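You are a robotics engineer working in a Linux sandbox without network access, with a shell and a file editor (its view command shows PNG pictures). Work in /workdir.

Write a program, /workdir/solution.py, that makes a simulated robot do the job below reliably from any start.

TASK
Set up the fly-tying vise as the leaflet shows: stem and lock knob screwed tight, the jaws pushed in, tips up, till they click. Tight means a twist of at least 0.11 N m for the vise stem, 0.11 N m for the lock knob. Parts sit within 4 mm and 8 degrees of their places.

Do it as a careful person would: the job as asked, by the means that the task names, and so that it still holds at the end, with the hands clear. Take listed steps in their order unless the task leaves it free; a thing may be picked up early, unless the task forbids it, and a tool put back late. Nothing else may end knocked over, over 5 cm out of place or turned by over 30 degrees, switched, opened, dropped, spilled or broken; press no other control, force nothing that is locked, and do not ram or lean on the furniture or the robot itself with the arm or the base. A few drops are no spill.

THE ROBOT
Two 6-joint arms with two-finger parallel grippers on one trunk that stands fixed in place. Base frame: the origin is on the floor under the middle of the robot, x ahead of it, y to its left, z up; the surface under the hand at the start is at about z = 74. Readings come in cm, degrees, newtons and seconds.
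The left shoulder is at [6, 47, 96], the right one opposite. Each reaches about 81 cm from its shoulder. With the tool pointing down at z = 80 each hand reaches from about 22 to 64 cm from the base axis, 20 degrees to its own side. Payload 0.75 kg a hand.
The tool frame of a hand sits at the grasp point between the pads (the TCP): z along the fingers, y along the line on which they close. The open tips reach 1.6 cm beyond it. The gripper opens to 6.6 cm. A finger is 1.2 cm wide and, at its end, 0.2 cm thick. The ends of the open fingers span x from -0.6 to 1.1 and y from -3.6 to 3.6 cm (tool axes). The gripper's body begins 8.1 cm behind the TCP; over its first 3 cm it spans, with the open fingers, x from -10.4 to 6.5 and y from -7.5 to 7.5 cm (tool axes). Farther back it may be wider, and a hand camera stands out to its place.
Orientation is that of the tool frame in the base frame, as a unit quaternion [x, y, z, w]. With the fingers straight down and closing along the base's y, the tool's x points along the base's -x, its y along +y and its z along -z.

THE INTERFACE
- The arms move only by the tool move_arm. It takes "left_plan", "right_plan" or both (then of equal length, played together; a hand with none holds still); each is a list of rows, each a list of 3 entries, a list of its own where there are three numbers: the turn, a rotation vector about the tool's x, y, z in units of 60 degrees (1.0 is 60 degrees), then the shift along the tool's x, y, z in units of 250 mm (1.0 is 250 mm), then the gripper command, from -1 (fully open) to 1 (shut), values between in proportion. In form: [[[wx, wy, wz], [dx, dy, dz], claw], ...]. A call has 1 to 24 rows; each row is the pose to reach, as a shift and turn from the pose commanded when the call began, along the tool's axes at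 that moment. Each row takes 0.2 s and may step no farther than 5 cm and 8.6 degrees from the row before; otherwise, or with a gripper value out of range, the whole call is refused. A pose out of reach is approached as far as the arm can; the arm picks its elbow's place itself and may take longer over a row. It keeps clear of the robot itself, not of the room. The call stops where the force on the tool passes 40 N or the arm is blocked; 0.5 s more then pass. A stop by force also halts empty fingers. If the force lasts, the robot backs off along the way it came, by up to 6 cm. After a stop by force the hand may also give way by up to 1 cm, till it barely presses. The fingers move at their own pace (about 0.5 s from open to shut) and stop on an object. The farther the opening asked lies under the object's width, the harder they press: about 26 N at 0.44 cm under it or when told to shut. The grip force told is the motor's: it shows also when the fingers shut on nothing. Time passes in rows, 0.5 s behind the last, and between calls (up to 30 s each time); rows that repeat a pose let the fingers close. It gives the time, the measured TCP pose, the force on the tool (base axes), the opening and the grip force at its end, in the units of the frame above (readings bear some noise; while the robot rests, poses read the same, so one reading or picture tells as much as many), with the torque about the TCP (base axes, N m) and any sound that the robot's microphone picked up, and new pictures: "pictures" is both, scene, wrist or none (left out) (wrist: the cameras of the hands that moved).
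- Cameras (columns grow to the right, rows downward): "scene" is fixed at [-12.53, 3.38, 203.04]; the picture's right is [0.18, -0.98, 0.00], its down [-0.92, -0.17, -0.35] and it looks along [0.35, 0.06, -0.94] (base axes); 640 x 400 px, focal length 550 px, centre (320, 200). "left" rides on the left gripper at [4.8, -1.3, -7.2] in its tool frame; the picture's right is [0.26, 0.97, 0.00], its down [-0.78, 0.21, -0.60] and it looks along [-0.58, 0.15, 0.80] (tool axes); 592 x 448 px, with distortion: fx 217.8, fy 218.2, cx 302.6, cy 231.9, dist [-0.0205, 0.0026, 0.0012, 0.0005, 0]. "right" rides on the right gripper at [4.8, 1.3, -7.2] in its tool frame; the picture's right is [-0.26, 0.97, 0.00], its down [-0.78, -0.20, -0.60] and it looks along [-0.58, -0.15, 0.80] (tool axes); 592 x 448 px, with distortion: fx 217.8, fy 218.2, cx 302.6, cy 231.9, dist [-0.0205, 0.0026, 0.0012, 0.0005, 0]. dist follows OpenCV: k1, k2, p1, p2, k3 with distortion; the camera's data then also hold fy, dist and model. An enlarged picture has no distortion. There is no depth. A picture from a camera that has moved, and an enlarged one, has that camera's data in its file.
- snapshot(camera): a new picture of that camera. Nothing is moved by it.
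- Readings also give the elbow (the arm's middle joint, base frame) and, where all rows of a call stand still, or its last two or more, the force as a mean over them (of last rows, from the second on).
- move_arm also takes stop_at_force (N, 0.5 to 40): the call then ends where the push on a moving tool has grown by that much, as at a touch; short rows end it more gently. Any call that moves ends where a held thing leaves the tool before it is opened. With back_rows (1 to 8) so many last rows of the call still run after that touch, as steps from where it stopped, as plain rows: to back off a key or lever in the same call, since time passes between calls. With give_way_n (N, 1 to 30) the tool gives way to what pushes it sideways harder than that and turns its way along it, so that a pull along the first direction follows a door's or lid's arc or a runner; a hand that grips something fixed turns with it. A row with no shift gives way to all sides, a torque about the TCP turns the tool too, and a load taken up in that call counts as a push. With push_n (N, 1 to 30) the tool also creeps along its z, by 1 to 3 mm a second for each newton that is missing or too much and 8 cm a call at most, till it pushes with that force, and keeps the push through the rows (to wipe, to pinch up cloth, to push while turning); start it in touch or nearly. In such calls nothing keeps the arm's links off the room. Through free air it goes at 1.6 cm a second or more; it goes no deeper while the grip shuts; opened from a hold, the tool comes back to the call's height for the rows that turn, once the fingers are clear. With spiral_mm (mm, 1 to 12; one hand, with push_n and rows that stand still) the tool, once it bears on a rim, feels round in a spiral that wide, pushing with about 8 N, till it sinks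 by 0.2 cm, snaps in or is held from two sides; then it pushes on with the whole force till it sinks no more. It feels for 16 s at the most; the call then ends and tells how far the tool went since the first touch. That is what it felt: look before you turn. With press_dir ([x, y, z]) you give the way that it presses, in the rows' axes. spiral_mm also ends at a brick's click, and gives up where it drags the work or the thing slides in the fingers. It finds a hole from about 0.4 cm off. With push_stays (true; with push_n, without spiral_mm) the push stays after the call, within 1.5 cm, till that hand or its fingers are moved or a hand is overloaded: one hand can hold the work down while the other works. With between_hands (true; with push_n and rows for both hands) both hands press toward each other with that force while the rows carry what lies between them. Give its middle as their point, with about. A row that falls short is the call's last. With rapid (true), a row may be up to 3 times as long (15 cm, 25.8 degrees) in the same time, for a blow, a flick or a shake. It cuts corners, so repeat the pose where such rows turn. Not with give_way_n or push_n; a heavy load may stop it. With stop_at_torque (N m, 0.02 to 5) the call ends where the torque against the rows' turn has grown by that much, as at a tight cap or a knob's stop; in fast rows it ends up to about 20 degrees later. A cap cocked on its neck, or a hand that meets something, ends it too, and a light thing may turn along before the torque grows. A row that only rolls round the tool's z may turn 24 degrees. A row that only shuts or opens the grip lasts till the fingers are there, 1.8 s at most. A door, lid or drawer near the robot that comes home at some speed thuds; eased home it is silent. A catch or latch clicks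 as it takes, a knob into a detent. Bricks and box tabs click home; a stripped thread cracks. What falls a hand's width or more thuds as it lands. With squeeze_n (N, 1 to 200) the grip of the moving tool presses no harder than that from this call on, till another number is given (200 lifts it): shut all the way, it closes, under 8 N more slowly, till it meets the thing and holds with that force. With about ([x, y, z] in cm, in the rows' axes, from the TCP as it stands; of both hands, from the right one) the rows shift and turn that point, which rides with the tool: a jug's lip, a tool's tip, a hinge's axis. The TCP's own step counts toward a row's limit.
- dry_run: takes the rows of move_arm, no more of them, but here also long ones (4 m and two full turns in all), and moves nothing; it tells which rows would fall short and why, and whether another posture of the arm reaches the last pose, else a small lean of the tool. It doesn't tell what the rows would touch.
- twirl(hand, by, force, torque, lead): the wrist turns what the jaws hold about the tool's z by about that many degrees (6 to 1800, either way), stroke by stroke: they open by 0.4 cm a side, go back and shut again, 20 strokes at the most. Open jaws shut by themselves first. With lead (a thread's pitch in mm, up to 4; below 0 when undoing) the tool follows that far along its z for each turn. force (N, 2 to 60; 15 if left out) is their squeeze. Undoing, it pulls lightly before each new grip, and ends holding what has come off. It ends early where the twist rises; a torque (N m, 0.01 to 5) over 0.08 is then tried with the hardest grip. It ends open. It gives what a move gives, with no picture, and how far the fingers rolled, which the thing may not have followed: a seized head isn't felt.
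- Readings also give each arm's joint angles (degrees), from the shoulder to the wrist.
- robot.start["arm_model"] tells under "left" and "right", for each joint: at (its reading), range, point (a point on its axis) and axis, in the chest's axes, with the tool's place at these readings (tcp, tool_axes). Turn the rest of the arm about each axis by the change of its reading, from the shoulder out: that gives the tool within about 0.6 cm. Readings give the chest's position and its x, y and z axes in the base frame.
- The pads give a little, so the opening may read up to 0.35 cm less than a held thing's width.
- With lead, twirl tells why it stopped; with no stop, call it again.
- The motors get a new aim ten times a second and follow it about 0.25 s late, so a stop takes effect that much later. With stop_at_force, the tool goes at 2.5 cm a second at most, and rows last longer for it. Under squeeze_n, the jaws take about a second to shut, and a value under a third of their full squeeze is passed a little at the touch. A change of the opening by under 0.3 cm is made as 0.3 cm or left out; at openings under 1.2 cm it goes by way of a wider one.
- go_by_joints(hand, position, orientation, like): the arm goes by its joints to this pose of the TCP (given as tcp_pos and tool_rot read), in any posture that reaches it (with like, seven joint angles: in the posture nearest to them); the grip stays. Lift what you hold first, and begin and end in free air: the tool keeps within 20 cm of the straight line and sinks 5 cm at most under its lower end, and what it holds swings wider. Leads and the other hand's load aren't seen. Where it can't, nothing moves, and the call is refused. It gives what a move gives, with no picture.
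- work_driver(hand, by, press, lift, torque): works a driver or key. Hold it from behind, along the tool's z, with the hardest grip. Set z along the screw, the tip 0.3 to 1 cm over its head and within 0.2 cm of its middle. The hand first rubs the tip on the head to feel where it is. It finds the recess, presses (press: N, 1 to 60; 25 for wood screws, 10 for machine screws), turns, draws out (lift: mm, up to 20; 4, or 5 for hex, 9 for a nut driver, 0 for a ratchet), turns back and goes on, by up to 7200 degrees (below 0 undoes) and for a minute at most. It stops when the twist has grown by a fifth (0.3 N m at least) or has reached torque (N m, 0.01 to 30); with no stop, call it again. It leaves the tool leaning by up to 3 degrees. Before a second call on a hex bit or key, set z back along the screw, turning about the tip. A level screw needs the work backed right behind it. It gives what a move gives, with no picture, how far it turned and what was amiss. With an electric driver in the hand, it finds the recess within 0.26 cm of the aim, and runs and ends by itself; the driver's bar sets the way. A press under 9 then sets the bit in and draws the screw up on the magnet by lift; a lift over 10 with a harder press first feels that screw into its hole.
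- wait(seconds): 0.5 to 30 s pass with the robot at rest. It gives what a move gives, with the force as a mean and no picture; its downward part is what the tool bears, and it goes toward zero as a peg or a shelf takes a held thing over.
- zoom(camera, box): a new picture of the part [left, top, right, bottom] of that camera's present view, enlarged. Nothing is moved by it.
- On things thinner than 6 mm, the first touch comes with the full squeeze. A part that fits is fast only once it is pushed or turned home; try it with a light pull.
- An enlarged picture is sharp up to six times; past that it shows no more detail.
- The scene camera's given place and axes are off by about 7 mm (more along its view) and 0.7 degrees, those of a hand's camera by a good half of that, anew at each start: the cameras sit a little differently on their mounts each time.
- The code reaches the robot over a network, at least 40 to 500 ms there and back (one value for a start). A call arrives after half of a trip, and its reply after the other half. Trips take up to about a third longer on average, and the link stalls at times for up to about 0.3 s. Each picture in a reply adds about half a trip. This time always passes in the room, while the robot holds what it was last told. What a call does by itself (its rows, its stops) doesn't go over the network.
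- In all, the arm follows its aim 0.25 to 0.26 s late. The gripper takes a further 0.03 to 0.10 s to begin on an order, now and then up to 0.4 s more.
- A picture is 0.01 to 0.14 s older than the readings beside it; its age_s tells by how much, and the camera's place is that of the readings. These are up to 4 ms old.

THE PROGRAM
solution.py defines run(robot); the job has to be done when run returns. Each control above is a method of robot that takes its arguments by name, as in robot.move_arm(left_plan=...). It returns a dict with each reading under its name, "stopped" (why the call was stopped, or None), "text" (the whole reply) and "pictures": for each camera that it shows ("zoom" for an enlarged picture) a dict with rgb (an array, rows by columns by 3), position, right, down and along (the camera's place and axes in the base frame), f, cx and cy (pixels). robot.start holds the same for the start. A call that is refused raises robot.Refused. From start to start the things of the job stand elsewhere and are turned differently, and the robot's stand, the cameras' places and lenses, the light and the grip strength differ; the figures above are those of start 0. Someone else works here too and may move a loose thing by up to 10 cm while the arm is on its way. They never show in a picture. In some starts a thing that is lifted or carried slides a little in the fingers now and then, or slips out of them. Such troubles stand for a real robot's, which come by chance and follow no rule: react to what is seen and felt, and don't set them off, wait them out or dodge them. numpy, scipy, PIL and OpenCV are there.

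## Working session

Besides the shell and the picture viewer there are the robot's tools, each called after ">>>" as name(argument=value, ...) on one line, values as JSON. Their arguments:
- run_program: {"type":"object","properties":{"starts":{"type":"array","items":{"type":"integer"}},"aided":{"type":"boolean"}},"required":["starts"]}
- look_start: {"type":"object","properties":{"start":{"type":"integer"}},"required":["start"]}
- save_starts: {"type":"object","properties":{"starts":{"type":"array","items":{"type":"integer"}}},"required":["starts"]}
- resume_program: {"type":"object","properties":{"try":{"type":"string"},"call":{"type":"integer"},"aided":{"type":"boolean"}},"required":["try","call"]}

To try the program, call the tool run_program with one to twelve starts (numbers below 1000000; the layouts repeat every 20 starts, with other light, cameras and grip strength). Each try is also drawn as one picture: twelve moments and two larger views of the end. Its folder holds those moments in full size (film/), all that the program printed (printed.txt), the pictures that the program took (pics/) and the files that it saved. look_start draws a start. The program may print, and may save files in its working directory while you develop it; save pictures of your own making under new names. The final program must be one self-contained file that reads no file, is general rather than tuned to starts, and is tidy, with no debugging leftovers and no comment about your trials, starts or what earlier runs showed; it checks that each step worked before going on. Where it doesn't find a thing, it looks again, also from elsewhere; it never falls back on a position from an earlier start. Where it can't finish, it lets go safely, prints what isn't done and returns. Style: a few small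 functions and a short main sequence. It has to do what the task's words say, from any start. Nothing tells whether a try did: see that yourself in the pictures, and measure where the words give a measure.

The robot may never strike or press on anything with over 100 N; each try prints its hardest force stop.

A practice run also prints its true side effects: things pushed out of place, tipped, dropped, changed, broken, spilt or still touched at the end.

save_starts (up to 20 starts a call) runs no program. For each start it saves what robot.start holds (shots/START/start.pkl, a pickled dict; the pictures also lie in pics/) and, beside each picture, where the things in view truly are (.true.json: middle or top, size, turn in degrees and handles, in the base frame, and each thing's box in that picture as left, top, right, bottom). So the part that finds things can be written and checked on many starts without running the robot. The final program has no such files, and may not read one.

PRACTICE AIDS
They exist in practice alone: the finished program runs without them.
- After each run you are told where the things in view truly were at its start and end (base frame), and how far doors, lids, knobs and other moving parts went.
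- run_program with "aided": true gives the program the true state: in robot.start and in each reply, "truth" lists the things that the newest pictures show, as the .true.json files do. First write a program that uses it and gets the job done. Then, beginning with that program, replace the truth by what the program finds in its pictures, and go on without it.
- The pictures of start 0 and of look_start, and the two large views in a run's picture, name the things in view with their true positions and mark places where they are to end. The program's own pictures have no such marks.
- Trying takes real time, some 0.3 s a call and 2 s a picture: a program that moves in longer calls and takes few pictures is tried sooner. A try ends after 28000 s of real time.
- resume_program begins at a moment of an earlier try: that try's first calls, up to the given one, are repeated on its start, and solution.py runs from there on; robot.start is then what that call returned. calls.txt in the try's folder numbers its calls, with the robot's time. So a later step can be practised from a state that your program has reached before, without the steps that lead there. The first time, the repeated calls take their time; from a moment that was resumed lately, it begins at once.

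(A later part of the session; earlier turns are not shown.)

```bash
cd /workdir && cat src/arm.py src/plan.py
```

```text
# ---------------------------------------------------------------- moving and looking

PLAY, SAG = np.array([0.3, 0.72, 0.48, 0.22, 0.15, 0.22]), np.array([0, 1.3, 0.9, 0, 0, 0])
STIFFNESS, SIDEWAYS = np.array([1.3, 3.5, 4.0, 0.8, 1.4, 0.5]), np.array([True, False, False, True, False, True])
PARKED, OPEN, BUMP = np.array([10.0, -25, 110, 0, 85, 10]), 6.6, 16


def read_pose(reply, side):
    return frame(reply[side + "_tcp_pos"], Rotation.from_quat(reply[side + "_tool_rot"]).as_matrix())


def camera_pose(data):
    return frame(data["position"], Rotation.from_matrix(np.c_[data["right"], data["down"], data["along"]]).as_matrix())


def pointing(azimuth, tilt):
    """The tool turned down and then tilted towards an azimuth, with its camera on the lower side."""
    return turn(Z, azimuth) @ turn(Y, 180 - tilt)


def densified(path, step):
    pieces = [np.linspace(a, b, int(np.abs(b - a).max() / step) + 2)[1:] for a, b in zip(path, path[1:])]
    return np.vstack([path[0], *pieces])


def strides(poses):
    """The distances and angles from each pose to the next."""
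    turns = Rotation.from_matrix(poses[:, :3, :3])
    return norm(np.diff(poses[:, :3, 3], axis=0), axis=1), np.degrees((turns[:-1].inv() * turns[1:]).magnitude())


def room_among(things, side, poses, points, most):
    """How near a hand's forearm and some points that ride on it come to the things, and the thin things to its body."""
    axes = [apply(pose, np.linspace(0 * Z, FOREARM * Z, 11)) for pose in forearm(side, joint_angles(side, np.array(poses)))]
    most = clearance(np.vstack(axes), things.values(), most + 4) - 4
    most = clearance(np.vstack([apply(pose, points) for pose in poses]), things.values(), most)
    for pose, solids in [things[thin] for thin in ("stem", "cradle") if thin in things]:
        most = clearance(apply(pose, cloud(solids)), [(hand, HAND_BODY) for hand in poses], most + 0.4) - 0.4
    return most


class Arm:
    """One arm. Poses given to it are true ones: its errors, sag and friction are made up for."""

    def __init__(self, robot, world, side):
        self.robot, self.world, self.side, self.lens = robot, world, side, robot.start["pictures"][side]
        self.mount = inv(read_pose(robot.start, side)) @ camera_pose(self.lens)
        self.lag, self.claw, self.wood, self.other, self.latest = np.zeros(6), -1.0, None, None, None
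        world.add_hand(side, self.mount)
        self.read(robot.start)
        self.aim = self.command_for(self.joints, self.lag)

    @property
    def pose(self):
        return self.world.pose(self.side)

    def read(self, reply):
        joints = np.delete(reply[self.side + "_joint angles"], 2)
        self.joints = sharpened(self.side, joints, read_pose(reply, self.side))
        self.gap, self.force = reply[self.side + "_finger_gap"], np.array(reply[self.side + "_contact_force"])
        self.world.hand_read(self.side, self.joints, self.gap)

    def command_for(self, joints, lag):
        return joints + lag - SAG * leverage(self.side, joints)

    def joints_for(self, poses):
        true = joint_angles(self.side, poses)
        return true - self.world.joint_errors(self.side, true - self.world.joint_errors(self.side, true))

    def rows(self, commands):
        steps = inv(hand_pose(self.side, self.aim)) @ hand_pose(self.side, commands)
        turns = Rotation.from_matrix(steps[:, :3, :3]).as_rotvec(degrees=True)
        return [[(t / 60).tolist(), (s / 25).tolist(), self.claw] for t, s in zip(turns, steps[:, :3, 3])]

    def play(self, commands):
        """Sends joint commands, one a row. A first step that is too long for a row is halved."""
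        if strides(hand_pose(self.side, np.array([self.aim, commands[0]])))[0][0] > 4.7:
            self.play((self.aim + commands[:1]) / 2)
        try:
            reply = self.robot.move_arm(**{self.side + "_plan": self.rows(commands)}, pictures="none")
        except self.robot.Refused as refusal:
            raise Trouble(f"a move was refused: {refusal}") from None
        self.read(reply)
        self.aim = np.copy(self.joints if reply["stopped"] or "out of reach" in reply["text"] else commands[-1])
        if reply["stopped"]:
            raise Trouble(f"the {self.side} arm was stopped: {reply['stopped']}")
        return reply

    def rest(self):
        """Takes it that the hand hangs free, so that what it is off its command is friction and sag alone."""
        self.lag = np.clip((self.aim - self.command_for(self.joints, 0) + self.lag) / 2, -PLAY, PLAY)
        self.aim = self.command_for(self.joints, self.lag)

    def leads(self, path):
        """How far the command has to lead each joint along a path to overcome its friction."""
        lags = [self.lag]
        for move in np.diff(path, axis=0):
            lags.append(np.clip(lags[-1] + 8 * move, -PLAY, PLAY))
        self.lag = lags[-1]
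        return np.array(lags)

    def commands(self, path, speed):
        """Joint commands along a path, one a row."""
        path = densified(path, 0.2)
        commands = densified(np.vstack([self.aim, self.command_for(path, self.leads(path))]), 0.3)
        cm, degrees = strides(hand_pose(self.side, commands))
        effort = np.cumsum(np.maximum(cm / (speed / 5), degrees / min(7.5, speed)))
        return commands[1:][np.searchsorted(effort, np.linspace(0, effort[-1], int(effort[-1]) + 2)[1:])]

    def follow(self, path, speed=21, touching=False):
        commands = self.commands(path, speed)
        for part in np.array_split(commands, len(commands) // 24 + 1):
            self.play(part)
        if not touching:
            self.rest()

    def straight(self, start, goal):
        """The postures along a straight line near the present pose."""
        twist = offset(start, goal)
        shares = np.linspace(0, 1, int(norm(twist * np.repeat([1, 20], 3))) + 2)
        return self.joints_for(np.array([nudge(start, s * twist - self.world.value[self.side]) for s in shares]))

    def slide(self, goal, speed=8, start=None):
        """Moves straight to a pose. With a start, the hand is in touch and its command goes on from there."""
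        path = self.straight(self.pose if start is None else start, goal)
        if np.abs(np.diff(path, axis=0)).max() > 40:
            raise Trouble("the wrist is at the end of its travel")
        return self.follow(path, speed, touching=start is not None)

    def lean(self, forces):
        """How far the commands have to lead the soft joints for the hand to push with these forces."""
        here, *others = neighbours(self.side, self.joints)
        return np.dot(forces, np.transpose([(other - here)[:3, 3] for other in others])) / np.radians(10) / STIFFNESS

    def creep(self, poses, shakes, forces=0 * Z):
        """Goes through near poses, one a row, while a shake frees the joints that set the hand sideways of friction."""
        path = self.joints_for(np.array([nudge(pose, -self.world.value[self.side]) for pose in poses]))
        lags = self.leads(np.vstack([self.joints, path]))[1:]
        onward = np.clip(12 * np.diff(path, axis=0, prepend=path[:1]), -1, 1)
        lags[:, SIDEWAYS] = (PLAY * (onward + (shakes * np.resize([1, -1], len(path)))[:, None]))[:, SIDEWAYS]
        self.lag = lags[-1]
        return self.play(self.command_for(path, lags) + self.lean(forces))

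    def settle(self, goal, within=0.15):
        """Brings the free hand to a near pose as exactly as it can."""
        for tries in range(7):
            miss = distance(self.pose, goal)
            if norm(self.force) > BUMP:
                return self.ease()
            if miss > 1.2:
                self.slide(goal)
            elif miss > within + 0.04 * tries:
                self.creep([goal] * 7, np.r_[np.linspace(2.6, 0.7, 6), 0])
                self.rest()

    def roll(self, degrees):
        """Turns the hand about its own axis by the last joint alone. Gives the twist then felt about the upright."""
        turns = np.linspace(0, degrees, int(abs(degrees) / 23) + 2)[1:]
        return self.play(self.aim + np.outer(turns, np.eye(6)[5] * HANDED[self.side]))[self.side + "_wrist_torque"][2]

    def hold(self, joints, share=1.0):
        """Moves the command by a share of what the arm is off a posture, except for the last joint."""
        self.play((self.aim + share * (joints - self.joints) * (np.arange(6) < 5))[None])

    def bearable(self, force, reach):
        """A force cut down so that the command leads the hand by no more than reach; else it would count as blocked."""
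        here, ahead = hand_pose(self.side, self.joints + np.outer([0, 1], self.lean(force)))[:, :3, 3]
        return force * reach / max(norm(ahead - here), reach)

    def ease(self):
        """Gives way until the hand no longer pushes on anything."""
        self.play(self.aim[None])
        for _ in range(8):
            if norm(self.force) > 7:
                self.play((self.aim + self.lean(4 * unit(self.force)))[None])
        self.rest()

    def set_gap(self, gap):
        self.claw = float(np.clip(1 - 2 * gap / OPEN, -1, 1))
        self.play(self.aim[None])

    def clearance(self, path, most=3.0):
        """How near the hand, its load and the forearm come to anything along a path of postures."""
        world, load = self.world, self.world.riders(self.side)
        points = np.vstack([hand_cloud(round(self.gap, 1))]
                           + [apply(inv(self.pose) @ world.pose(name), cloud(SHAPES[name])) for name in load])
        poses = hand_pose(self.side, path + world.joint_errors(self.side, path))
        return room_among(world.obstacles([self.side, *load]), self.side, poses, points, most)

    def travel(self, pose_or_joints):
        """Goes through free air by the joints, backing off, lifting and drawing in the arm as far as is needed."""
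        goal = pose_or_joints if pose_or_joints.ndim == 1 else self.joints_for(pose_or_joints)
        if np.abs(self.joints - goal).max() < 1.5:
            return
        wanted, routes = min(2.5, self.clearance(np.array([self.joints, goal])) - 0.3), []
        retreats = self.joints_for(self.pose @ np.array([shift(z=-back) for back in (4, 8, 13)]))
        starts = [self.joints] + [j for j in retreats if strain(j) < np.inf and np.abs(j - self.joints).max() < 60]
        lifts = (0, 0), (6, 0), (12, 0), (14, 10), (22, 5), (30, 20), (42, 20), (55, 35)
        for start, (lift, fold) in itertools.product(starts, lifts):
            ups = np.clip([start, goal] + np.array([0, -lift, fold, 0, 0, 0]), LOWEST - 3, HIGHEST + 3)
            path = np.array([self.joints, start, *ups, goal])
            routes.append((self.clearance(densified(path, 2.5)), path))
            if routes[-1][0] >= wanted:
                break
        room, path = max(routes, key=lambda route: route[0])
        if room < min(wanted, 0):
            raise Trouble("there is no free way for the " + self.side + " arm")
        for _ in range(3):
            self.follow(path)
            path = np.array([self.joints, goal])
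            if np.abs(path[0] - goal).max() < 1.5:
                break
            if norm(self.force) > BUMP:
                raise Trouble("the " + self.side + " arm has run into something")

    def park(self):
        if not self.world.riders(self.side):
            self.travel(PARKED)

    def face(self, target, distance, tilts=(0, 15, 30, 45), azimuths=range(-90, 91, 15), dislike=None):
        """Points the camera at a spot from a handy direction. Tells whether there was one."""
        ways = list(itertools.product(tilts, azimuths))
        poses = np.array([frame(target) @ pointing(a, t) @ shift(1, 0, 7 - distance) for t, a in ways])
        joints = self.joints_for(poses)
        cost = strain(joints) + np.abs(joints - self.joints).max(1) / 300 + [tilts.index(t) / 6 for t, _ in ways]
        cost += [dislike(pose @ self.mount[:, 3]) for pose in poses] if dislike else 0
        for k in np.argsort(cost)[:min(25, np.isfinite(cost).sum())]:
            if self.clearance(joints[k][None]) > 2.5:
                self.travel(joints[k])
                return True
        return False

    def picture(self, points):
        """A picture enlarged to just take in the points."""
        lens, seen = self.lens, apply(inv(self.world.pose(self.side + " camera")), points)
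        size = np.array(lens["rgb"].shape[1::-1])
        pixels = np.clip([lens["cx"], lens["cy"]] + lens["f"] * seen[:, :2] / np.maximum(seen[:, 2:], 1), 0, size)
        half = size / 2 * np.clip((np.ptp(pixels, axis=0) / size).max(), 0.18, 1)
        middle = np.clip((pixels.min(0) + pixels.max(0)) / 2, half, size - half)
        box = np.r_[middle - half, middle + half].round().astype(int).tolist()
        data = self.robot.zoom(camera=self.side, box=box)["pictures"]["zoom"]
        self.joints = sharpened(self.side, self.joints, camera_pose(data) @ inv(self.mount))
        self.world.hand_read(self.side, self.joints, self.gap)
        first = self.wood is None
        self.wood = wood_colour(data["rgb"]) if first else self.wood
        self.latest = Picture(self.side, data, self.wood)
        if first:
            self.world.fit(self.latest, self.side)
        return self.latest

    def wide_picture(self):
        return self.picture(apply(self.pose, block((-1.5, 6), (-5, 5), (0, 1.6))))

    def look(self, *names, at=None, margin=1.5):
        """Takes a picture of a thing, or of a spot, and fits what shows. Tells whether the first thing fitted."""
        world = self.world
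        spots = np.vstack([apply(world.pose(name), CORNERS[name]) for name in names]) if at is None else at[None]
        picture = self.picture((spots[:, None] + margin * np.vstack([np.eye(3), -np.eye(3)])).reshape(-1, 3))
        fitted = [world.track(picture, name) for name in names]
        for other in RESTS if at is None else ():
            if world.knows(other) and other not in (*names, "leaflet"):
                world.fit(picture, other, 0.3)
        return fitted[0]
# ---------------------------------------------------------------- choosing grasps

# For each part: the points at which it is gripped, the best first, its width there, and the sides from which the hand may come.
HANDLES = {"pedestal": ([2.3 * Z], 2.76, ANY_WAY), "stem": ([4.5 * Z, 6.5 * Z, 8.5 * Z], 1.2, ANY_WAY),
           "dish": ([Z], 2.2, ANY_WAY), "sleeve": ([5.5 * Z, 4 * Z], 1.8, ANY_WAY), "cradle": ([Z], 2.18, ANY_WAY),
           "head": ([1.1 * Z + 0.3 * X], 2.34, (0, 180)), "knob": ([Z], 2.38, ANY_WAY), "jaws": ([3.9 * X], 1.52, (0, 180))}
TILTS = [sign * tilt for tilt in (0, 12, 24, 34, 42, 50, 58, 66, 75, 90, 105, 120, 135, 150, 165) for sign in (1, -1)][1:]
SPREAD = 1.6
# For each part, in the leaflet's order: where it is set on its host, the way it goes in, and for how far.
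PLACES = {"stem": (shift(z=2.3) @ turn(Z, -4), -Z, 0.5), "dish": (shift(z=4.6), -Z, 14.8),
          "sleeve": (shift(z=6.6), -Z, 12.8), "cradle": (shift(z=13.1) @ turn(Z, -50), -Z, 6.3),
          "head": (shift(z=14.6), -Z, 3.0), "knob": (shift(z=2.75), -Z, 0.3), "jaws": (shift(1.58, 0, 1.1), -X, 2.0)}
HOSTS = {name: "pedestal" for name in PLACES} | {"head": "stem", "knob": "head", "jaws": "head"}
MATES = {name: "stem" for name in PLACES} | {"stem": "pedestal", "knob": "head", "jaws": "head"}
PERIODS = {"stem": 90, "sleeve": 1, "knob": 1}
# The parts that turn freely on the stem, and by how many degrees they may be off.
SWIVELS = {"dish": 5, "cradle": 3.5}


def seat(world, name):
    return world.pose(HOSTS[name]) @ PLACES[name][0]


def spun(pose, yaws=ANY_WAY):
    return products([pose], [turn(Z, yaw) for yaw in yaws])


@functools.cache
def grasps(name):
    """Tool poses in the part's frame, and what speaks against each."""
    points, _, sides = HANDLES[name]
    poses = products([frame(point) for point in points], spun(np.eye(4), sides), [pointing(0, t) for t in TILTS],
                     [shift(-0.2, 0, -depth) for depth in (0, 0.5, 0.9, 1.15)])
    rank, blind = np.arange(len(poses)) * len(points) // len(poses), poses[:, 2, 0] > 0.3
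    costs = np.resize([0, 0.08, 0.2, 0.56], len(poses)) + 0.16 * rank + 0.35 * blind
    on_rest = (poses[:, 2, 3] + (poses[:, 2, :3] @ HAND_CORNERS.T).min(1) < -0.58) & (name == "jaws")
    return poses, np.where(on_rest, np.inf, costs)


def effort(arm, starts, ends):
    """How awkward it is for an arm to slide from some tool poses to others; endless where it can't."""
    poses = np.array([starts, ends])
    lowest = poses[..., 2, 3] + (poses[..., 2, :3] @ HAND_CORNERS.T).min(-1) - arm.world.pose("table")[2, 3]
    joints = joint_angles(arm.side, poses) - arm.world.value[arm.side + " errors"][:6]
    able = ((lowest > 0.25) & (poses[..., 2, 2] < 0.2)).all(0) & (np.abs(joints[0] - joints[1]).max(-1) < 130)
    return np.where(able, strain(joints).max(0), np.inf)


def room_to_grip(arm, name, grasp, pose, entry):
    """How freely the hand gets to and from a part at this pose, and holds it at the entry pose."""
    world, (points, width, _), hand = arm.world, HANDLES[name], pose @ grasp
    open_hand, limbs = hand_cloud(width + SPREAD), [s for s in SHAPES[name] if s.gap(np.array(points)).min() > 0.95]
    room = min(clearance(apply(grasp, open_hand), [(np.eye(4), SHAPES[name])], 0.6) + 0.1,
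               clearance(apply(grasp, hand_cloud(width)), [(np.eye(4), limbs)], 0.6) + 0.1)
    if name in SWIVELS and world.parent.get("head") == "pedestal":
        room = min(room, clearance(apply(hand, hand_cloud(width)), [(world.pose("head"), SHAPES["head"])]) - 0.4)
    others = world.obstacles([arm.side, name] + [arm.other.side] * (not world.riders(arm.other.side)))
    way_in = [hand @ shift(z=-back) for back in (2.5, 4.5, 7)]
    for things, poses in (others, [hand]), (others, [entry @ grasp]), (others | {name: (pose, SHAPES[name])}, way_in):
        if room > 0:
            room = room_among(things, arm.side, poses, open_hand, room)
    return room


def choose(arm, name, start, goals, entries, goal_costs):
    """The best way for an arm to bring a part to one of the goals, each by way of its entry pose.

    The part is taken at start, or is in the hand if that is None. Gives the cost, the grasp and the goal."""
    if start is None:
        options, costs, needed = inv(arm.world.value[name])[None], np.zeros(1), -0.15
    else:
        (options, costs), needed = grasps(name), 0
        costs = costs + 1.2 * effort(arm, start @ options @ shift(z=-7), start @ options)
    options, costs = options[costs < np.inf], costs[costs < np.inf]
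    totals = costs + effort(arm, entries[:, None] @ options, goals[:, None] @ options) + np.reshape(goal_costs, (-1, 1))
    rooms, best = {}, (np.inf, None, None)

    def room(grasp, pose, entry):
        key = (np.round(pose @ grasp, 1) + 0).tobytes()
        if key not in rooms:
            rooms[key] = room_to_grip(arm, name, grasp, pose, entry)
        return rooms[key]

    for g, k in zip(*np.divmod(np.argsort(totals, axis=None), max(len(options), 1))):
        if totals[g, k] >= best[0] or len(rooms) > (3000 if best[1] is None else 600):
            break
        least = 0.7 if start is None else room(options[k], start, start)
        least = min(least, room(options[k], goals[g], entries[g])) if least > needed else least
        cost = totals[g, k] + 0.7 - least + 12 * max(0, 0.25 - least)
        if least > needed and cost < best[0]:
            best = cost, options[k], goals[g]
    return best


def between(start, goal):
    """Like goals_for, for a thing that is slid from one pose to another."""
    return goal[None], start[None], 0


def goals_for(world, name):
    """The poses in which a part may be let go on the vise, their entry poses, and what speaks against each."""
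    (_, way, run), shorts = PLACES[name], np.array([0, 4, 6, 8] if name == "dish" else [0])
    places = spun(seat(world, name), range(0, 360, max(PERIODS.get(name, 360), 15)))
    goals, entries = [products(places, [frame(-way * short) for short in by]) for by in (shorts, 0 * shorts + run + 1)]
    return goals, entries, np.resize(0.6 * np.sqrt(shorts), len(goals))


def spare_places(arms, name):
    """Clear places to lay a part down, each with how hard it is to bring it to the vise from there, like goals_for."""
    world, poses, costs = arms[0].world, [], []
    others = world.obstacles([name, *HANDED, "table", "stem board", "jaws board"]).values()
    spots = sorted(itertools.product(range(30, 54, 3), range(-14, 30, 3), [0]), key=lambda s: norm(np.subtract(s, (35, 2, 0))))
    for rest in RESTS[name][0]:
        corners, found = apply(rest, CORNERS[name]), 0
        rest = frame(-corners.mean(0) * [1, 1, 0] - corners[:, 2].min() * Z) @ rest
        for spot in spots:
            level = {world.height_at(point) for point in spot + circle(np.ptp(corners, axis=0)[:2].max() / 2 + 1, 0, sides=8)}
            turned = products([frame(spot + max(level) * Z)], spun(np.eye(4), range(0, 360, 45)), [rest])
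            if found < 3 and len(level) == 1 and clearance(np.vstack([apply(p, CORNERS[name]) for p in turned]), others, 4) > 3:
                found += 1
                for pose in turned:
                    if name not in ROUND or abs(rest[2, 2]) < 0.9 or not np.allclose(pose[:3, 3], poses[-1][:3, 3] if poses else 0):
                        onward = min(choose(arm, name, pose, *goals_for(world, name))[0] for arm in arms)
                    poses.append(pose)
                    costs.append(min(onward, 6) + angle(pose[:3, 2], Z) / 60)
    poses = np.reshape(poses, (-1, 4, 4))
    return poses, shift(z=3) @ poses, np.array(costs)
```

```bash
cd /workdir && cat src/world.py src/find.py src/shapes.py
```

```text
# ---------------------------------------------------------------- what the robot believes

def doubt(cm, degrees, cm_z=None, degrees_z=None):
    """Standard deviations for a twist."""
    return np.r_[cm, cm, cm if cm_z is None else cm_z,
                 np.radians([degrees, degrees, degrees if degrees_z is None else degrees_z])]


# How a thing may move unnoticed, by what it is in touch with.
STRAYS = {"table": doubt(0.35, 0, 0, 4), "pedestal": doubt(0.03, 0.4, 0.4, 6), "place": doubt(0.02, 0.3, 0.02, 4),
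          "hand": np.array([0.2, 0.05, 0.2, 0.02, 0.1, 0.02])}


class Belief:
    """A Kalman filter over named poses and parameter vectors."""

    def __init__(self):
        self.value, self.span, self.cov = {}, {}, np.zeros((0, 0))

    def reset(self, name, value, spread):
        """Gives an entry a new value with these standard deviations, unrelated to all other entries."""
        if name not in self.span:
            self.span[name] = slice(len(self.cov), len(self.cov) + len(spread))
            self.cov = np.pad(self.cov, (0, len(spread)))
        self.value[name] = value
        self.cov[self.span[name]] = self.cov[:, self.span[name]] = 0
        self.loosen(name, spread)

    def loosen(self, name, spread, pivot=None, own_axes=False):
        """Adds doubt to an entry; a pose may have turned about a pivot in its parent's frame."""
        root = np.kron(np.eye(2), self.value[name][:3, :3]) * spread if own_axes else np.diag(spread)
        if pivot is not None:
            root[:3, 3:] = np.cross(root[3:, 3:], self.value[name][:3, 3] - pivot).T
        self.cov[self.span[name], self.span[name]] += root @ root.T

    def moved(self, step):
        return {name: nudge(v, step[self.span[name]]) if v.ndim == 2 else v + step[self.span[name]]
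                for name, v in self.value.items()}

    def slope(self, pose_of, names):
        """How the twist of a pose worked out from the named entries changes with all entries."""
        now, slope = pose_of(self.value), np.zeros((6, len(self.cov)))
        for name in names:
            v, span = self.value[name], self.span[name]
            for k, step in enumerate(np.eye(span.stop - span.start) * 1e-4):
                changed = {**self.value, name: nudge(v, step) if v.ndim == 2 else v + step}
                slope[:, span.start + k] = offset(now, pose_of(changed)) / 1e-4
        return slope

    def root(self):
        powers, ways = np.linalg.eigh(self.cov)
        return ways * np.sqrt(np.maximum(powers, 0))

    def fork(self):
        twin = copy.copy(self)
        twin.__dict__ = {key: copy.copy(item) for key, item in self.__dict__.items()}
        return twin


class World(Belief):
    """The poses of all things and the errors of both arms, kept up to date from pictures."""

    def __init__(self):
        super().__init__()
        self.parent, self.joints, self.shapes = {"table": None}, {}, dict(SHAPES)
        self.placed, self.fastened, self.turned = set(), set(), {"stem": 0, "knob": 0}
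        self.reset("table", shift(z=TABLE_HEIGHT), doubt(0, 0, 0.2))

    def add_hand(self, side, mount):
        self.reset(side, np.zeros(6), np.zeros(6))
        self.reset(side + " errors", np.zeros(12), [1.5, 2.0, 2.0, 3.5, 2.5, 3.0, 0, 0.5, 0.7, 2.0, 2.0, 0])
        self.reset(side + " camera", mount, doubt(0.3, 0.45))
        self.parent[side + " camera"] = side

    def hand_read(self, side, joints, gap):
        """Takes a new reading; what the error model misses is allowed to change with the distance moved."""
        keep = np.exp(-np.abs(joints - self.joints.get(side, np.inf)).max() / 25)
        self.value[side] = self.value[side] * keep
        self.cov[self.span[side]] *= keep
        self.cov[:, self.span[side]] *= keep
        self.loosen(side, doubt(0.2, 0.4) * np.sqrt(1 - keep ** 2))
        self.joints[side], self.shapes[side] = joints, fingers(round(gap, 2)) + HAND_BODY[:3]

    def joint_errors(self, side, joints, value=None):
        errors = (value or self.value)[side + " errors"]
        return errors[:6] + errors[6:] * leverage(side, joints)

    def pose(self, name, value=None):
        value = value or self.value
        if name in self.joints:
            joints = self.joints[name]
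            return nudge(hand_pose(name, joints + self.joint_errors(name, joints, value)), value[name])
        return self.pose(self.parent[name], value) @ value[name] if self.parent[name] else value[name]

    def chain(self, name):
        """The entries that a pose depends on."""
        if name in self.joints:
            return {name, name + " errors"}
        return {name} | (self.chain(self.parent[name]) if self.parent[name] else set())

    def put(self, name, pose, spread, parent="table", pivot=None):
        """Says where a thing is (base frame), how well that is known, and what it moves with from now on."""
        back = inv(self.pose(parent))
        self.reset(name, back @ pose, np.zeros(6))
        self.loosen(name, spread, None if pivot is None else apply(back, pivot))
        self.parent[name] = parent

    def attach(self, name, parent, source=None):
        """Lets a thing, or a new copy of the source's pose, move with another from now on."""
        if source:
            self.reset(name, np.eye(4), np.zeros(6))
        shared = np.eye(len(self.cov))
        self.value[name], shared[self.span[name]] = self.relative(source or name, parent)
        self.parent[name], self.cov = parent, shared @ self.cov @ shared.T

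    def things(self):
        return [name for name in self.shapes if self.knows(name)]

    def knows(self, name):
        return name in (None, *self.joints) or name in self.parent and self.knows(self.parent[name])

    def riders(self, name):
        """The things that move with this one."""
        return [other for other in self.things() if other != name and name in self.chain(other)]

    def obstacles(self, ignored):
        forearms = {side + " forearm": (forearm(side, joints + self.joint_errors(side, joints)), FOREARM_BODY)
                    for side, joints in self.joints.items() if side not in ignored}
        return {name: (self.pose(name), self.shapes[name]) for name in self.things() if name not in ignored} | forearms

    def height_at(self, spot):
        """The height of what a thing would rest on at this spot."""
        tops = [top for name, top in (("stem board", BOARD), ("jaws board", BOARD), ("pedestal", PLATE))
                if name in self.parent
                and SHAPES[name][0].gap(apply(inv(self.pose(name)), spot) * [1, 1, 0] + 0.4 * Z) < 0]
        return self.pose("table")[2, 3] + max(tops, default=0)

    def scene(self, picture, value=None):
        """All things as that camera sees them."""
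        eye = inv(self.pose(picture.eye, value))
        return {name: (eye @ self.pose(name, value), self.shapes[name]) for name in self.things()} | picture.hands

    def keep(self, picture, name):
        """Lets a picture be used after the hands have moved on."""
        picture.hands = {side: seen for side, seen in self.scene(picture).items() if side in self.joints}
        self.attach(name, "table", picture.eye)
        picture.eye = name

    def outline(self, picture, name, value=None):
        scene = self.scene(picture, value)
        return Outline(picture, *scene[name], scene.values(), 250)

    def relative(self, name, parent):
        """The pose of one thing in another's frame, and how it changes with all entries."""
        def pose_of(value):
            return inv(self.pose(parent, value)) @ self.pose(name, value)
        return pose_of(self.value), self.slope(pose_of, self.chain(name) | self.chain(parent))

    def tie(self, picture, name):
        """A thing put where a picture shows it shares that camera's errors along the table."""
        slopes = (self.outline(picture, name).slopes() @ self.relative(name, picture.eye)[1]).reshape(-1, len(self.cov))
        own, shared = self.span[name].start + np.array([0, 1, 5]), np.eye(len(self.cov))
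        shared[own] = 2 * shared[own] - np.linalg.lstsq(slopes[:, own], slopes, rcond=None)[0]
        self.cov = shared @ self.cov @ shared.T

    def fit(self, picture, name, worst=0.45):
        """Fits a thing to a picture just taken, and learns from it if it fits. Gives the misfit, None if out of view."""
        outline, root = self.outline(picture, name), self.root()
        if len(outline.points) < 15:
            return None
        slope = self.relative(name, picture.eye)[1] @ root
        steps = search(outline.thinned(120), slope, np.random.default_rng(0))
        for reach in (7, 4, 3):
            outline = self.outline(picture, name, self.moved(root @ steps))
            if len(outline.points) < 15:
                return None
            step, left = refine(outline, slope, steps, reach)
            steps = steps + step
        misfit = outline.misfit(outline.pixels + outline.slopes() @ slope @ step, 1.5) + 0.004 * steps @ steps
        if misfit < worst:
            self.value, self.cov = self.moved(root @ steps), root @ left @ root.T
        return misfit

    def track(self, picture, name):
        """Like fit, but also tries whether the thing has slipped or been pushed. Tells whether it fitted."""
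        parent, trials = "place" if name in self.placed else self.parent[name], []
        for stray in 0, 1, 3:
            trial = self.fork()
            trial.loosen(name, stray * STRAYS.get(parent, STRAYS["hand"]), np.zeros(3) if parent in HANDED else None)
            trial.loosen(picture.side, stray * doubt(0.25, 0.4) * (parent != picture.side))
            misfit = trial.fit(picture, name)
            if misfit is not None and misfit < 0.45:
                trials.append((misfit + 0.05 * np.sqrt(stray), trial))
                if misfit < 0.12 + 0.2 * stray:
                    break
        if trials:
            self.__dict__ = min(trials, key=lambda trial: trial[0])[1].__dict__
        return bool(trials)
# ---------------------------------------------------------------- finding things

ANY_WAY = range(0, 360, 15)
# For each thing: the ways it may rest, how far it may lean there, and which ways it may point.
RESTS = {"pedestal": ([UPRIGHT], 0, ANY_WAY), "stem board": ([UPRIGHT], 0, ANY_WAY),
         "jaws board": ([UPRIGHT], 0, range(0, 180, 15)), "leaflet": ([UPRIGHT], 0, range(-48, 49, 8)),
         "head": ([UPRIGHT, UPSIDE_DOWN, ON_SIDE[1]], 2, ANY_WAY), "jaws": ([shift(z=1), UPRIGHT, *ON_SIDE], 2, ANY_WAY),
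         "dish": ([UPRIGHT, UPSIDE_DOWN], 3, ANY_WAY), "cradle": ([turn(Y, 3), *ON_SIDE], 4, ANY_WAY),
         "sleeve": ([UPRIGHT, LYING], 6, ANY_WAY), "knob": ([UPRIGHT, UPSIDE_DOWN, LYING], 14, ANY_WAY),
         "stem": ([shift(z=0.2), turn(Y, 92)], 1.5, ANY_WAY)}
ROUND = ("sleeve", "knob", "stem")


def blobs(world, picture, name):
    """Patches of a thing's paint that known things don't explain: how badly sized each is, and its ray."""
    solid, eye = SHAPES[name][name == "stem"], world.pose(picture.eye)
    mask = np.uint8(picture.paints == PAINTS.index(solid.paint.replace("steel", "white")))
    for pose, pieces in world.scene(picture).values():
        for piece in pieces:
            seen = apply(pose, piece.points)
            if piece.paint not in {None, "brown", "green"} - {solid.paint} and seen[:, 2].min() > 1:
                rim = cv2.convexHull(picture.pixels(seen).astype(np.int32))
                cv2.polylines(cv2.fillConvexPoly(mask, rim, 0), [rim], True, 0, 5)
    _, _, sizes, middles = cv2.connectedComponentsWithStats(cv2.morphologyEx(mask, cv2.MORPH_OPEN, np.ones((3, 3))))
    for box, middle in zip(sizes[1:], middles[1:]):
        ray = picture.ray(middle)
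        depth = (world.pose("table")[2, 3] + solid.centre[2] - eye[2, 3]) / (eye[2, :3] @ ray)
        share = box[4] * (depth / picture.f) ** 2 * norm(ray) ** -1 / (solid.hull.area / 4)
        spot, cut = apply(eye, depth * ray), not picture.inside(np.array([box[:2], box[:2] + box[2:4]]), 0).all()
        if depth > 0 and 18 < spot[0] < 90 and -45 < spot[1] < 65 and 0.12 < share < 4:
            yield abs(np.log(share)) + 0.5 * cut + depth / 60, picture, spot


def guesses(world, name, picture, spot):
    """Rough poses for a thing seen at a spot, each with its misfit."""
    eye, solids, (rests, _, yaws) = world.pose(picture.eye), SHAPES[name], RESTS[name]
    key, ray = solids[name == "stem"], spot - eye[:3, 3]
    reach = np.linspace(-0.5, 0.5, 11) * key.radius
    shifts = np.array(list(itertools.product(reach, reach, [0])))
    blockers = [(pose, pieces[:4]) for pose, pieces in [world.scene(picture)[picture.side]]]
    for rest in rests:
        rest = shift(z=world.height_at(spot) - (CORNERS[name] @ rest[2, :3]).min()) @ rest
        middle = apply(rest, key.centre)
        at = eye[:3, 3] + ray * (middle[2] - eye[2, 3]) / ray[2]
        for yaw in [0] if name in ROUND and abs(rest[2, 2]) > 0.9 else yaws:
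            pose = frame(at) @ turn(Z, yaw) @ frame(-middle) @ rest
            outline = Outline(picture, inv(eye) @ pose, solids, blockers, 70).thinned(70)
            if outline.shown > 0.25:
                cm = 0.05 * key.radius + 0.1 * norm(apply(eye, outline.points) - at, axis=1)
                moved = picture.pixels(outline.points + (shifts @ eye[:3, :3])[:, None])
                misfits = outline.misfit(moved, cm * picture.f / outline.points[:, 2])
                yield misfits.min(), picture, frame(shifts[misfits.argmin()]) @ pose, at


def evidence(world, pictures, name):
    """Fits a thing to each of the pictures that shows it. Gives how much they speak for it."""
    total = 0
    for picture in pictures:
        shown = world.outline(picture, name).shown
        misfit = world.fit(picture, name) if shown > 0.25 else None
        total += 0 if misfit is None else shown * max(0.45 - misfit, -0.25)
        if total < 0 and picture is pictures[0] and world.parent[name] == "table":
            break
    return total


def trials_on_table(world, pictures, name):
    """Tries the likeliest poses of a thing that lies about. Gives each outcome with how much speaks for it."""
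    spots, trials, lean, size = [], [], RESTS[name][1], SHAPES[name][0].radius
    for _, picture, spot in sorted((b for p in pictures for b in blobs(world, p, name)), key=lambda b: b[0]):
        if sum(norm(spot - other) < 2 + size for _, other in spots) < 2 + (name == "leaflet"):
            spots.append((picture, spot))
    rough = sorted((guess for spot in spots[:7] for guess in guesses(world, name, *spot)), key=lambda guess: guess[0])
    for _, picture, pose, pivot in rough[:14]:
        if len(trials) < 6 and not any(support > 0.3 and distance(pose, trial.pose(name)) < 2.5 for support, trial in trials):
            trial = world.fork()
            trial.put(name, pose, doubt(0.25 + 0.1 * size, lean, 0.3 * (lean > 0), 7), pivot=pivot)
            trial.tie(picture, name)
            support = evidence(trial, sorted(pictures, key=lambda p: p is not picture), name)
            afloat = max(abs((trial.pose(name) - pose)[2, 3]) - 0.6, 0)
            trials.append((support * (0.8 if pose[2, 2] < -0.5 else 1) - afloat / 2, trial))
    return trials


def trials_on_vise(world, pictures, name):
    """Like trials_on_table, for a part that may be on the vise."""
    (place, way, run), rough, trials = PLACES[name], [], []
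    scenes = [world.scene(picture) for picture in pictures]
    step = 2 if name == "cradle" else 10
    yaws = [0] if name in ROUND or name == "jaws" else range(0, 360, step)
    for short in np.arange(0, 0.1 if name in SWIVELS and "knob" in world.fastened else run, 0.7):
        for pose in spun(place @ frame(-way * short), yaws):
            outlines = [Outline(picture, scene[HOSTS[name]][0] @ pose, SHAPES[name], scene.values(), 70)
                        for picture, scene in zip(pictures, scenes)]
            support = sum(o.shown * (0.6 - o.misfit(o.pixels, 0.3 * o.scales)) for o in outlines if o.shown > 0.1)
            rough.append((support + 0.03 * (short == 0), world.pose(HOSTS[name]) @ pose))
    for support, pose in sorted(rough, key=lambda guess: -guess[0])[:4]:
        trial = world.fork()
        trial.put(name, pose, doubt(0.3 if name == "jaws" else 0.05, 1.5, 0.3, step / 2), "pedestal")
        trials.append((evidence(trial, pictures, name) + (name == "cradle") * support / 2, trial))
    return trials


def discover(world, pictures, name, searches=(trials_on_table,)):
    """Looks for a thing all over some pictures, and learns its pose if it is found. Tells whether it was."""
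    blank = world.fork()
    blank.parent.pop(name, None)
    trials = [trial for search_for in searches for trial in search_for(blank, pictures, name)]
    support, best = max(trials, key=lambda trial: trial[0], default=(0, None))
    log('discover', name, [round(float(s), 2) for s, _ in trials], best and (best.parent[name], err(np.eye(4), best.pose(name))), truth(name))  #dev
    if support > 0.12:
        world.__dict__ = best.__dict__
    return support > 0.12


def take_stock(world, pictures, on_vise=None):
    """Checks the things on the table against some pictures, and looks for those that are missing."""
    for name in sorted(RESTS, key=lambda name: name == on_vise):
        if name not in world.parent:
            mounted = name == on_vise and world.knows(HOSTS.get(name, ""))
            discover(world, pictures, name, [trials_on_table] + [trials_on_vise] * mounted)
        elif world.parent[name] == "table":
            trial, showing = world.fork(), [p for p in pictures if world.outline(p, name).shown > 0.6]
            trial.loosen(name, STRAYS["table"])
            if showing and evidence(trial, showing, name) < 0.08:
                discover(world, pictures, name)
# ---------------------------------------------------------------- the things and the hands

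TABLE_HEIGHT, BOARD, PLATE = 74.0, 0.8, 1.65
UPRIGHT, UPSIDE_DOWN, LYING, ON_SIDE = np.eye(4), turn(X, 180), turn(Y, 90), [turn(X, 90), turn(X, -90)]


def tube(radius, bore, height, paint):
    return Solid(drum(radius, 0, height, 0.05), paint, False).mark(circle(bore, height), Z).mark(circle(bore, 0), -Z)


def part_shapes():
    """Parts that go on the stem have its axis as their z and point along x. The first solid is the one looked for."""
    level = shift(z=1.1) @ LYING
    return {
        "table": [Solid(block((18, 110), (-70, 90), (-5, 0))), Solid(block((-20, 19), (-70, 70), (0, 10)))],
        "pedestal": [Solid(block((-3.5, 11.5), (-5.5, 5.5), (0.04, PLATE), 0.32), "green", False),
                     Solid(drum(1.4, 1.45, 2.8, 0.15), "steel").mark(circle(0.53, 2.8), Z)],
        "stem board": [Solid(block((-9, 9), (-8, 8), (0, 0.73)), "brown"),
                       Solid(drum(1.37, 0.73, 2) + [5, 4, 0], "brown")],
        "jaws board": [Solid(block((-10.5, 10.5), (-9.5, 9.5), (0, 0.73)), "brown")],
        "leaflet": [Solid(mirrored([(0, 21, 0.6), (0.4, 21, 0), (14.9, 21, 26.5), (15.3, 21, 26.3)]), "white", False)],
        "stem": [Solid(drum(0.6, 2.8, 14.6), "steel"), Solid(drum(1.08, 1, 2.8, 0.08), "steel", False).mark(circle(1, 2.8), Z),
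                 Solid(np.vstack([circle(0.27, 0), drum(0.38, 0.25, 1)]), "steel", False), Solid(drum(0.28, 16.6, 17.6, 0.07), "steel", False),
                 Solid(np.vstack([square(0.4, 14.6), square(0.4, 16.5), square(0.3, 16.6)]), "steel")],
        "dish": [Solid(drum(3.2, 0, 1.36, x=5.4), "white").mark(circle(2.9, 1.36, 5.4), Z),
                 tube(1.1, 0.63, 2, "white"), Solid(block((1, 2.2), (-0.6, 0.6), (0, 0.9)), "white")],
        "sleeve": [tube(0.9, 0.72, 6.5, "brass")],
        "cradle": [tube(1.09, 0.72, 2, "black"), Solid(rod((1.1, 0, 1.1), (12.6, 0, 1.1), 0.17), "steel", False),
                   *[Solid(rod((13, 0, 3.7), end, 0.18), "steel", False)
                     for end in ((13, 0, 1.5), (13, 1, 4.65), (13, -1, 4.65))]],
        "head": [Solid(block((1.17, 3.58), (-1.08, 1.08), (0.02, 2.18)), "blue").mark(apply(level, square(0.43, 3.58)), X),
                 Solid(block((-1.17, 1.17), (-1.17, 1.17), (0, 2.2)), "blue")
                 .mark(square(0.44, 2.2), Z).mark(square(0.44, 0), -Z),
                 Solid(apply(level, drum(0.8, -2.4, -1, 0.08)), "brass", False),
                 Solid(rod((-2.95, -0.2, 1.1), (-2.95, -3.4, 1.1), 0.22), "steel", False),
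                 Solid(rod((-3.1, -3.4, 1.1), (-4.3, -3.4, 1.1), 0.42), "black", False)],
        "knob": [Solid(drum(1.18, 0.52, 1.5, 0.09), "brass", False).mark(circle(1.09, 1.5), Z).mark(circle(0.38, 1.5), Z),
                 Solid(drum(0.79, 0, 0.56, 0.04), "brass").mark(circle(0.38, 0), -Z)],
        "jaws": [Solid(block((2, 5.82), (-0.76, 0.76), (-0.77, 0.77), 0.08), "black", False),
                 Solid(apply(LYING, np.vstack([square(0.29, 0), square(0.4, 0.14), square(0.4, 2)])), "steel"),
                 Solid(mirrored([(2.75, 0.3, 0.77), (5.3, 0.3, 0.77), (2.75, 0.3, 1.15), (5.3, 0.3, 1.3)]), "brass"),
                 Solid(mirrored([(5.82, 0.6, -0.6), (5.82, 0.6, 0.72), (7.3, 0.45, 0.3), (9.2, 0.13, 1.73),
                                 (9.2, 0.13, 2.02)]), "steel", False)]}


SHAPES = part_shapes()
CORNERS = {name: np.vstack([solid.points for solid in solids]) for name, solids in SHAPES.items()}
HAND_BODY = [Solid(block((-2.7, 3.3), (-7.6, 7.6), (-11.5, -8))), Solid(block((-3, 3), (-3.5, 3.5), (-24, -11.5))),
             Solid(mirrored([(-10.6, 2.4, -9.8), (-10, 2.4, -14.6), (-6, 2.4, -8.7), (-2.7, 2.4, -11), (-2.7, 2.4, -14)])),
             Solid(mirrored([(3.3, 2.3, -7.4), (3.3, 2.3, -9), (5.6, 2.3, -9.2), (6.7, 2.3, -7.9), (5.6, 2.3, -6.9)]))]
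FOREARM_BODY = [Solid(drum(3.5, -2, 32))]


@functools.lru_cache(200)
def fingers(gap):
    tip = [(x, y, 1.6) for x in (-0.2, 0.8) for y in (0.03, 0.2)]
    root = [(-2.25, 0.58, -4.5), (-2.25, 2.6, -4.5), (2.15, 0.58, -4.5), (2.15, 2.6, -4.5)]
    pieces = (np.array(tip + root), "black"), (block((-2.7, 3.1), (0.55, 3.3), (-8.2, -4), 0.5), None)
    return [Solid((points + [0, gap / 2, 0]) * [1, s, 1], paint, False) for points, paint in pieces for s in (1, -1)]


@functools.lru_cache(200)
def hand_cloud(gap):
    return cloud(fingers(gap) + HAND_BODY)


HAND_CORNERS = np.unique(np.vstack([solid.points for solid in fingers(3) + HAND_BODY]) * [1, 0, 1], axis=0)
```

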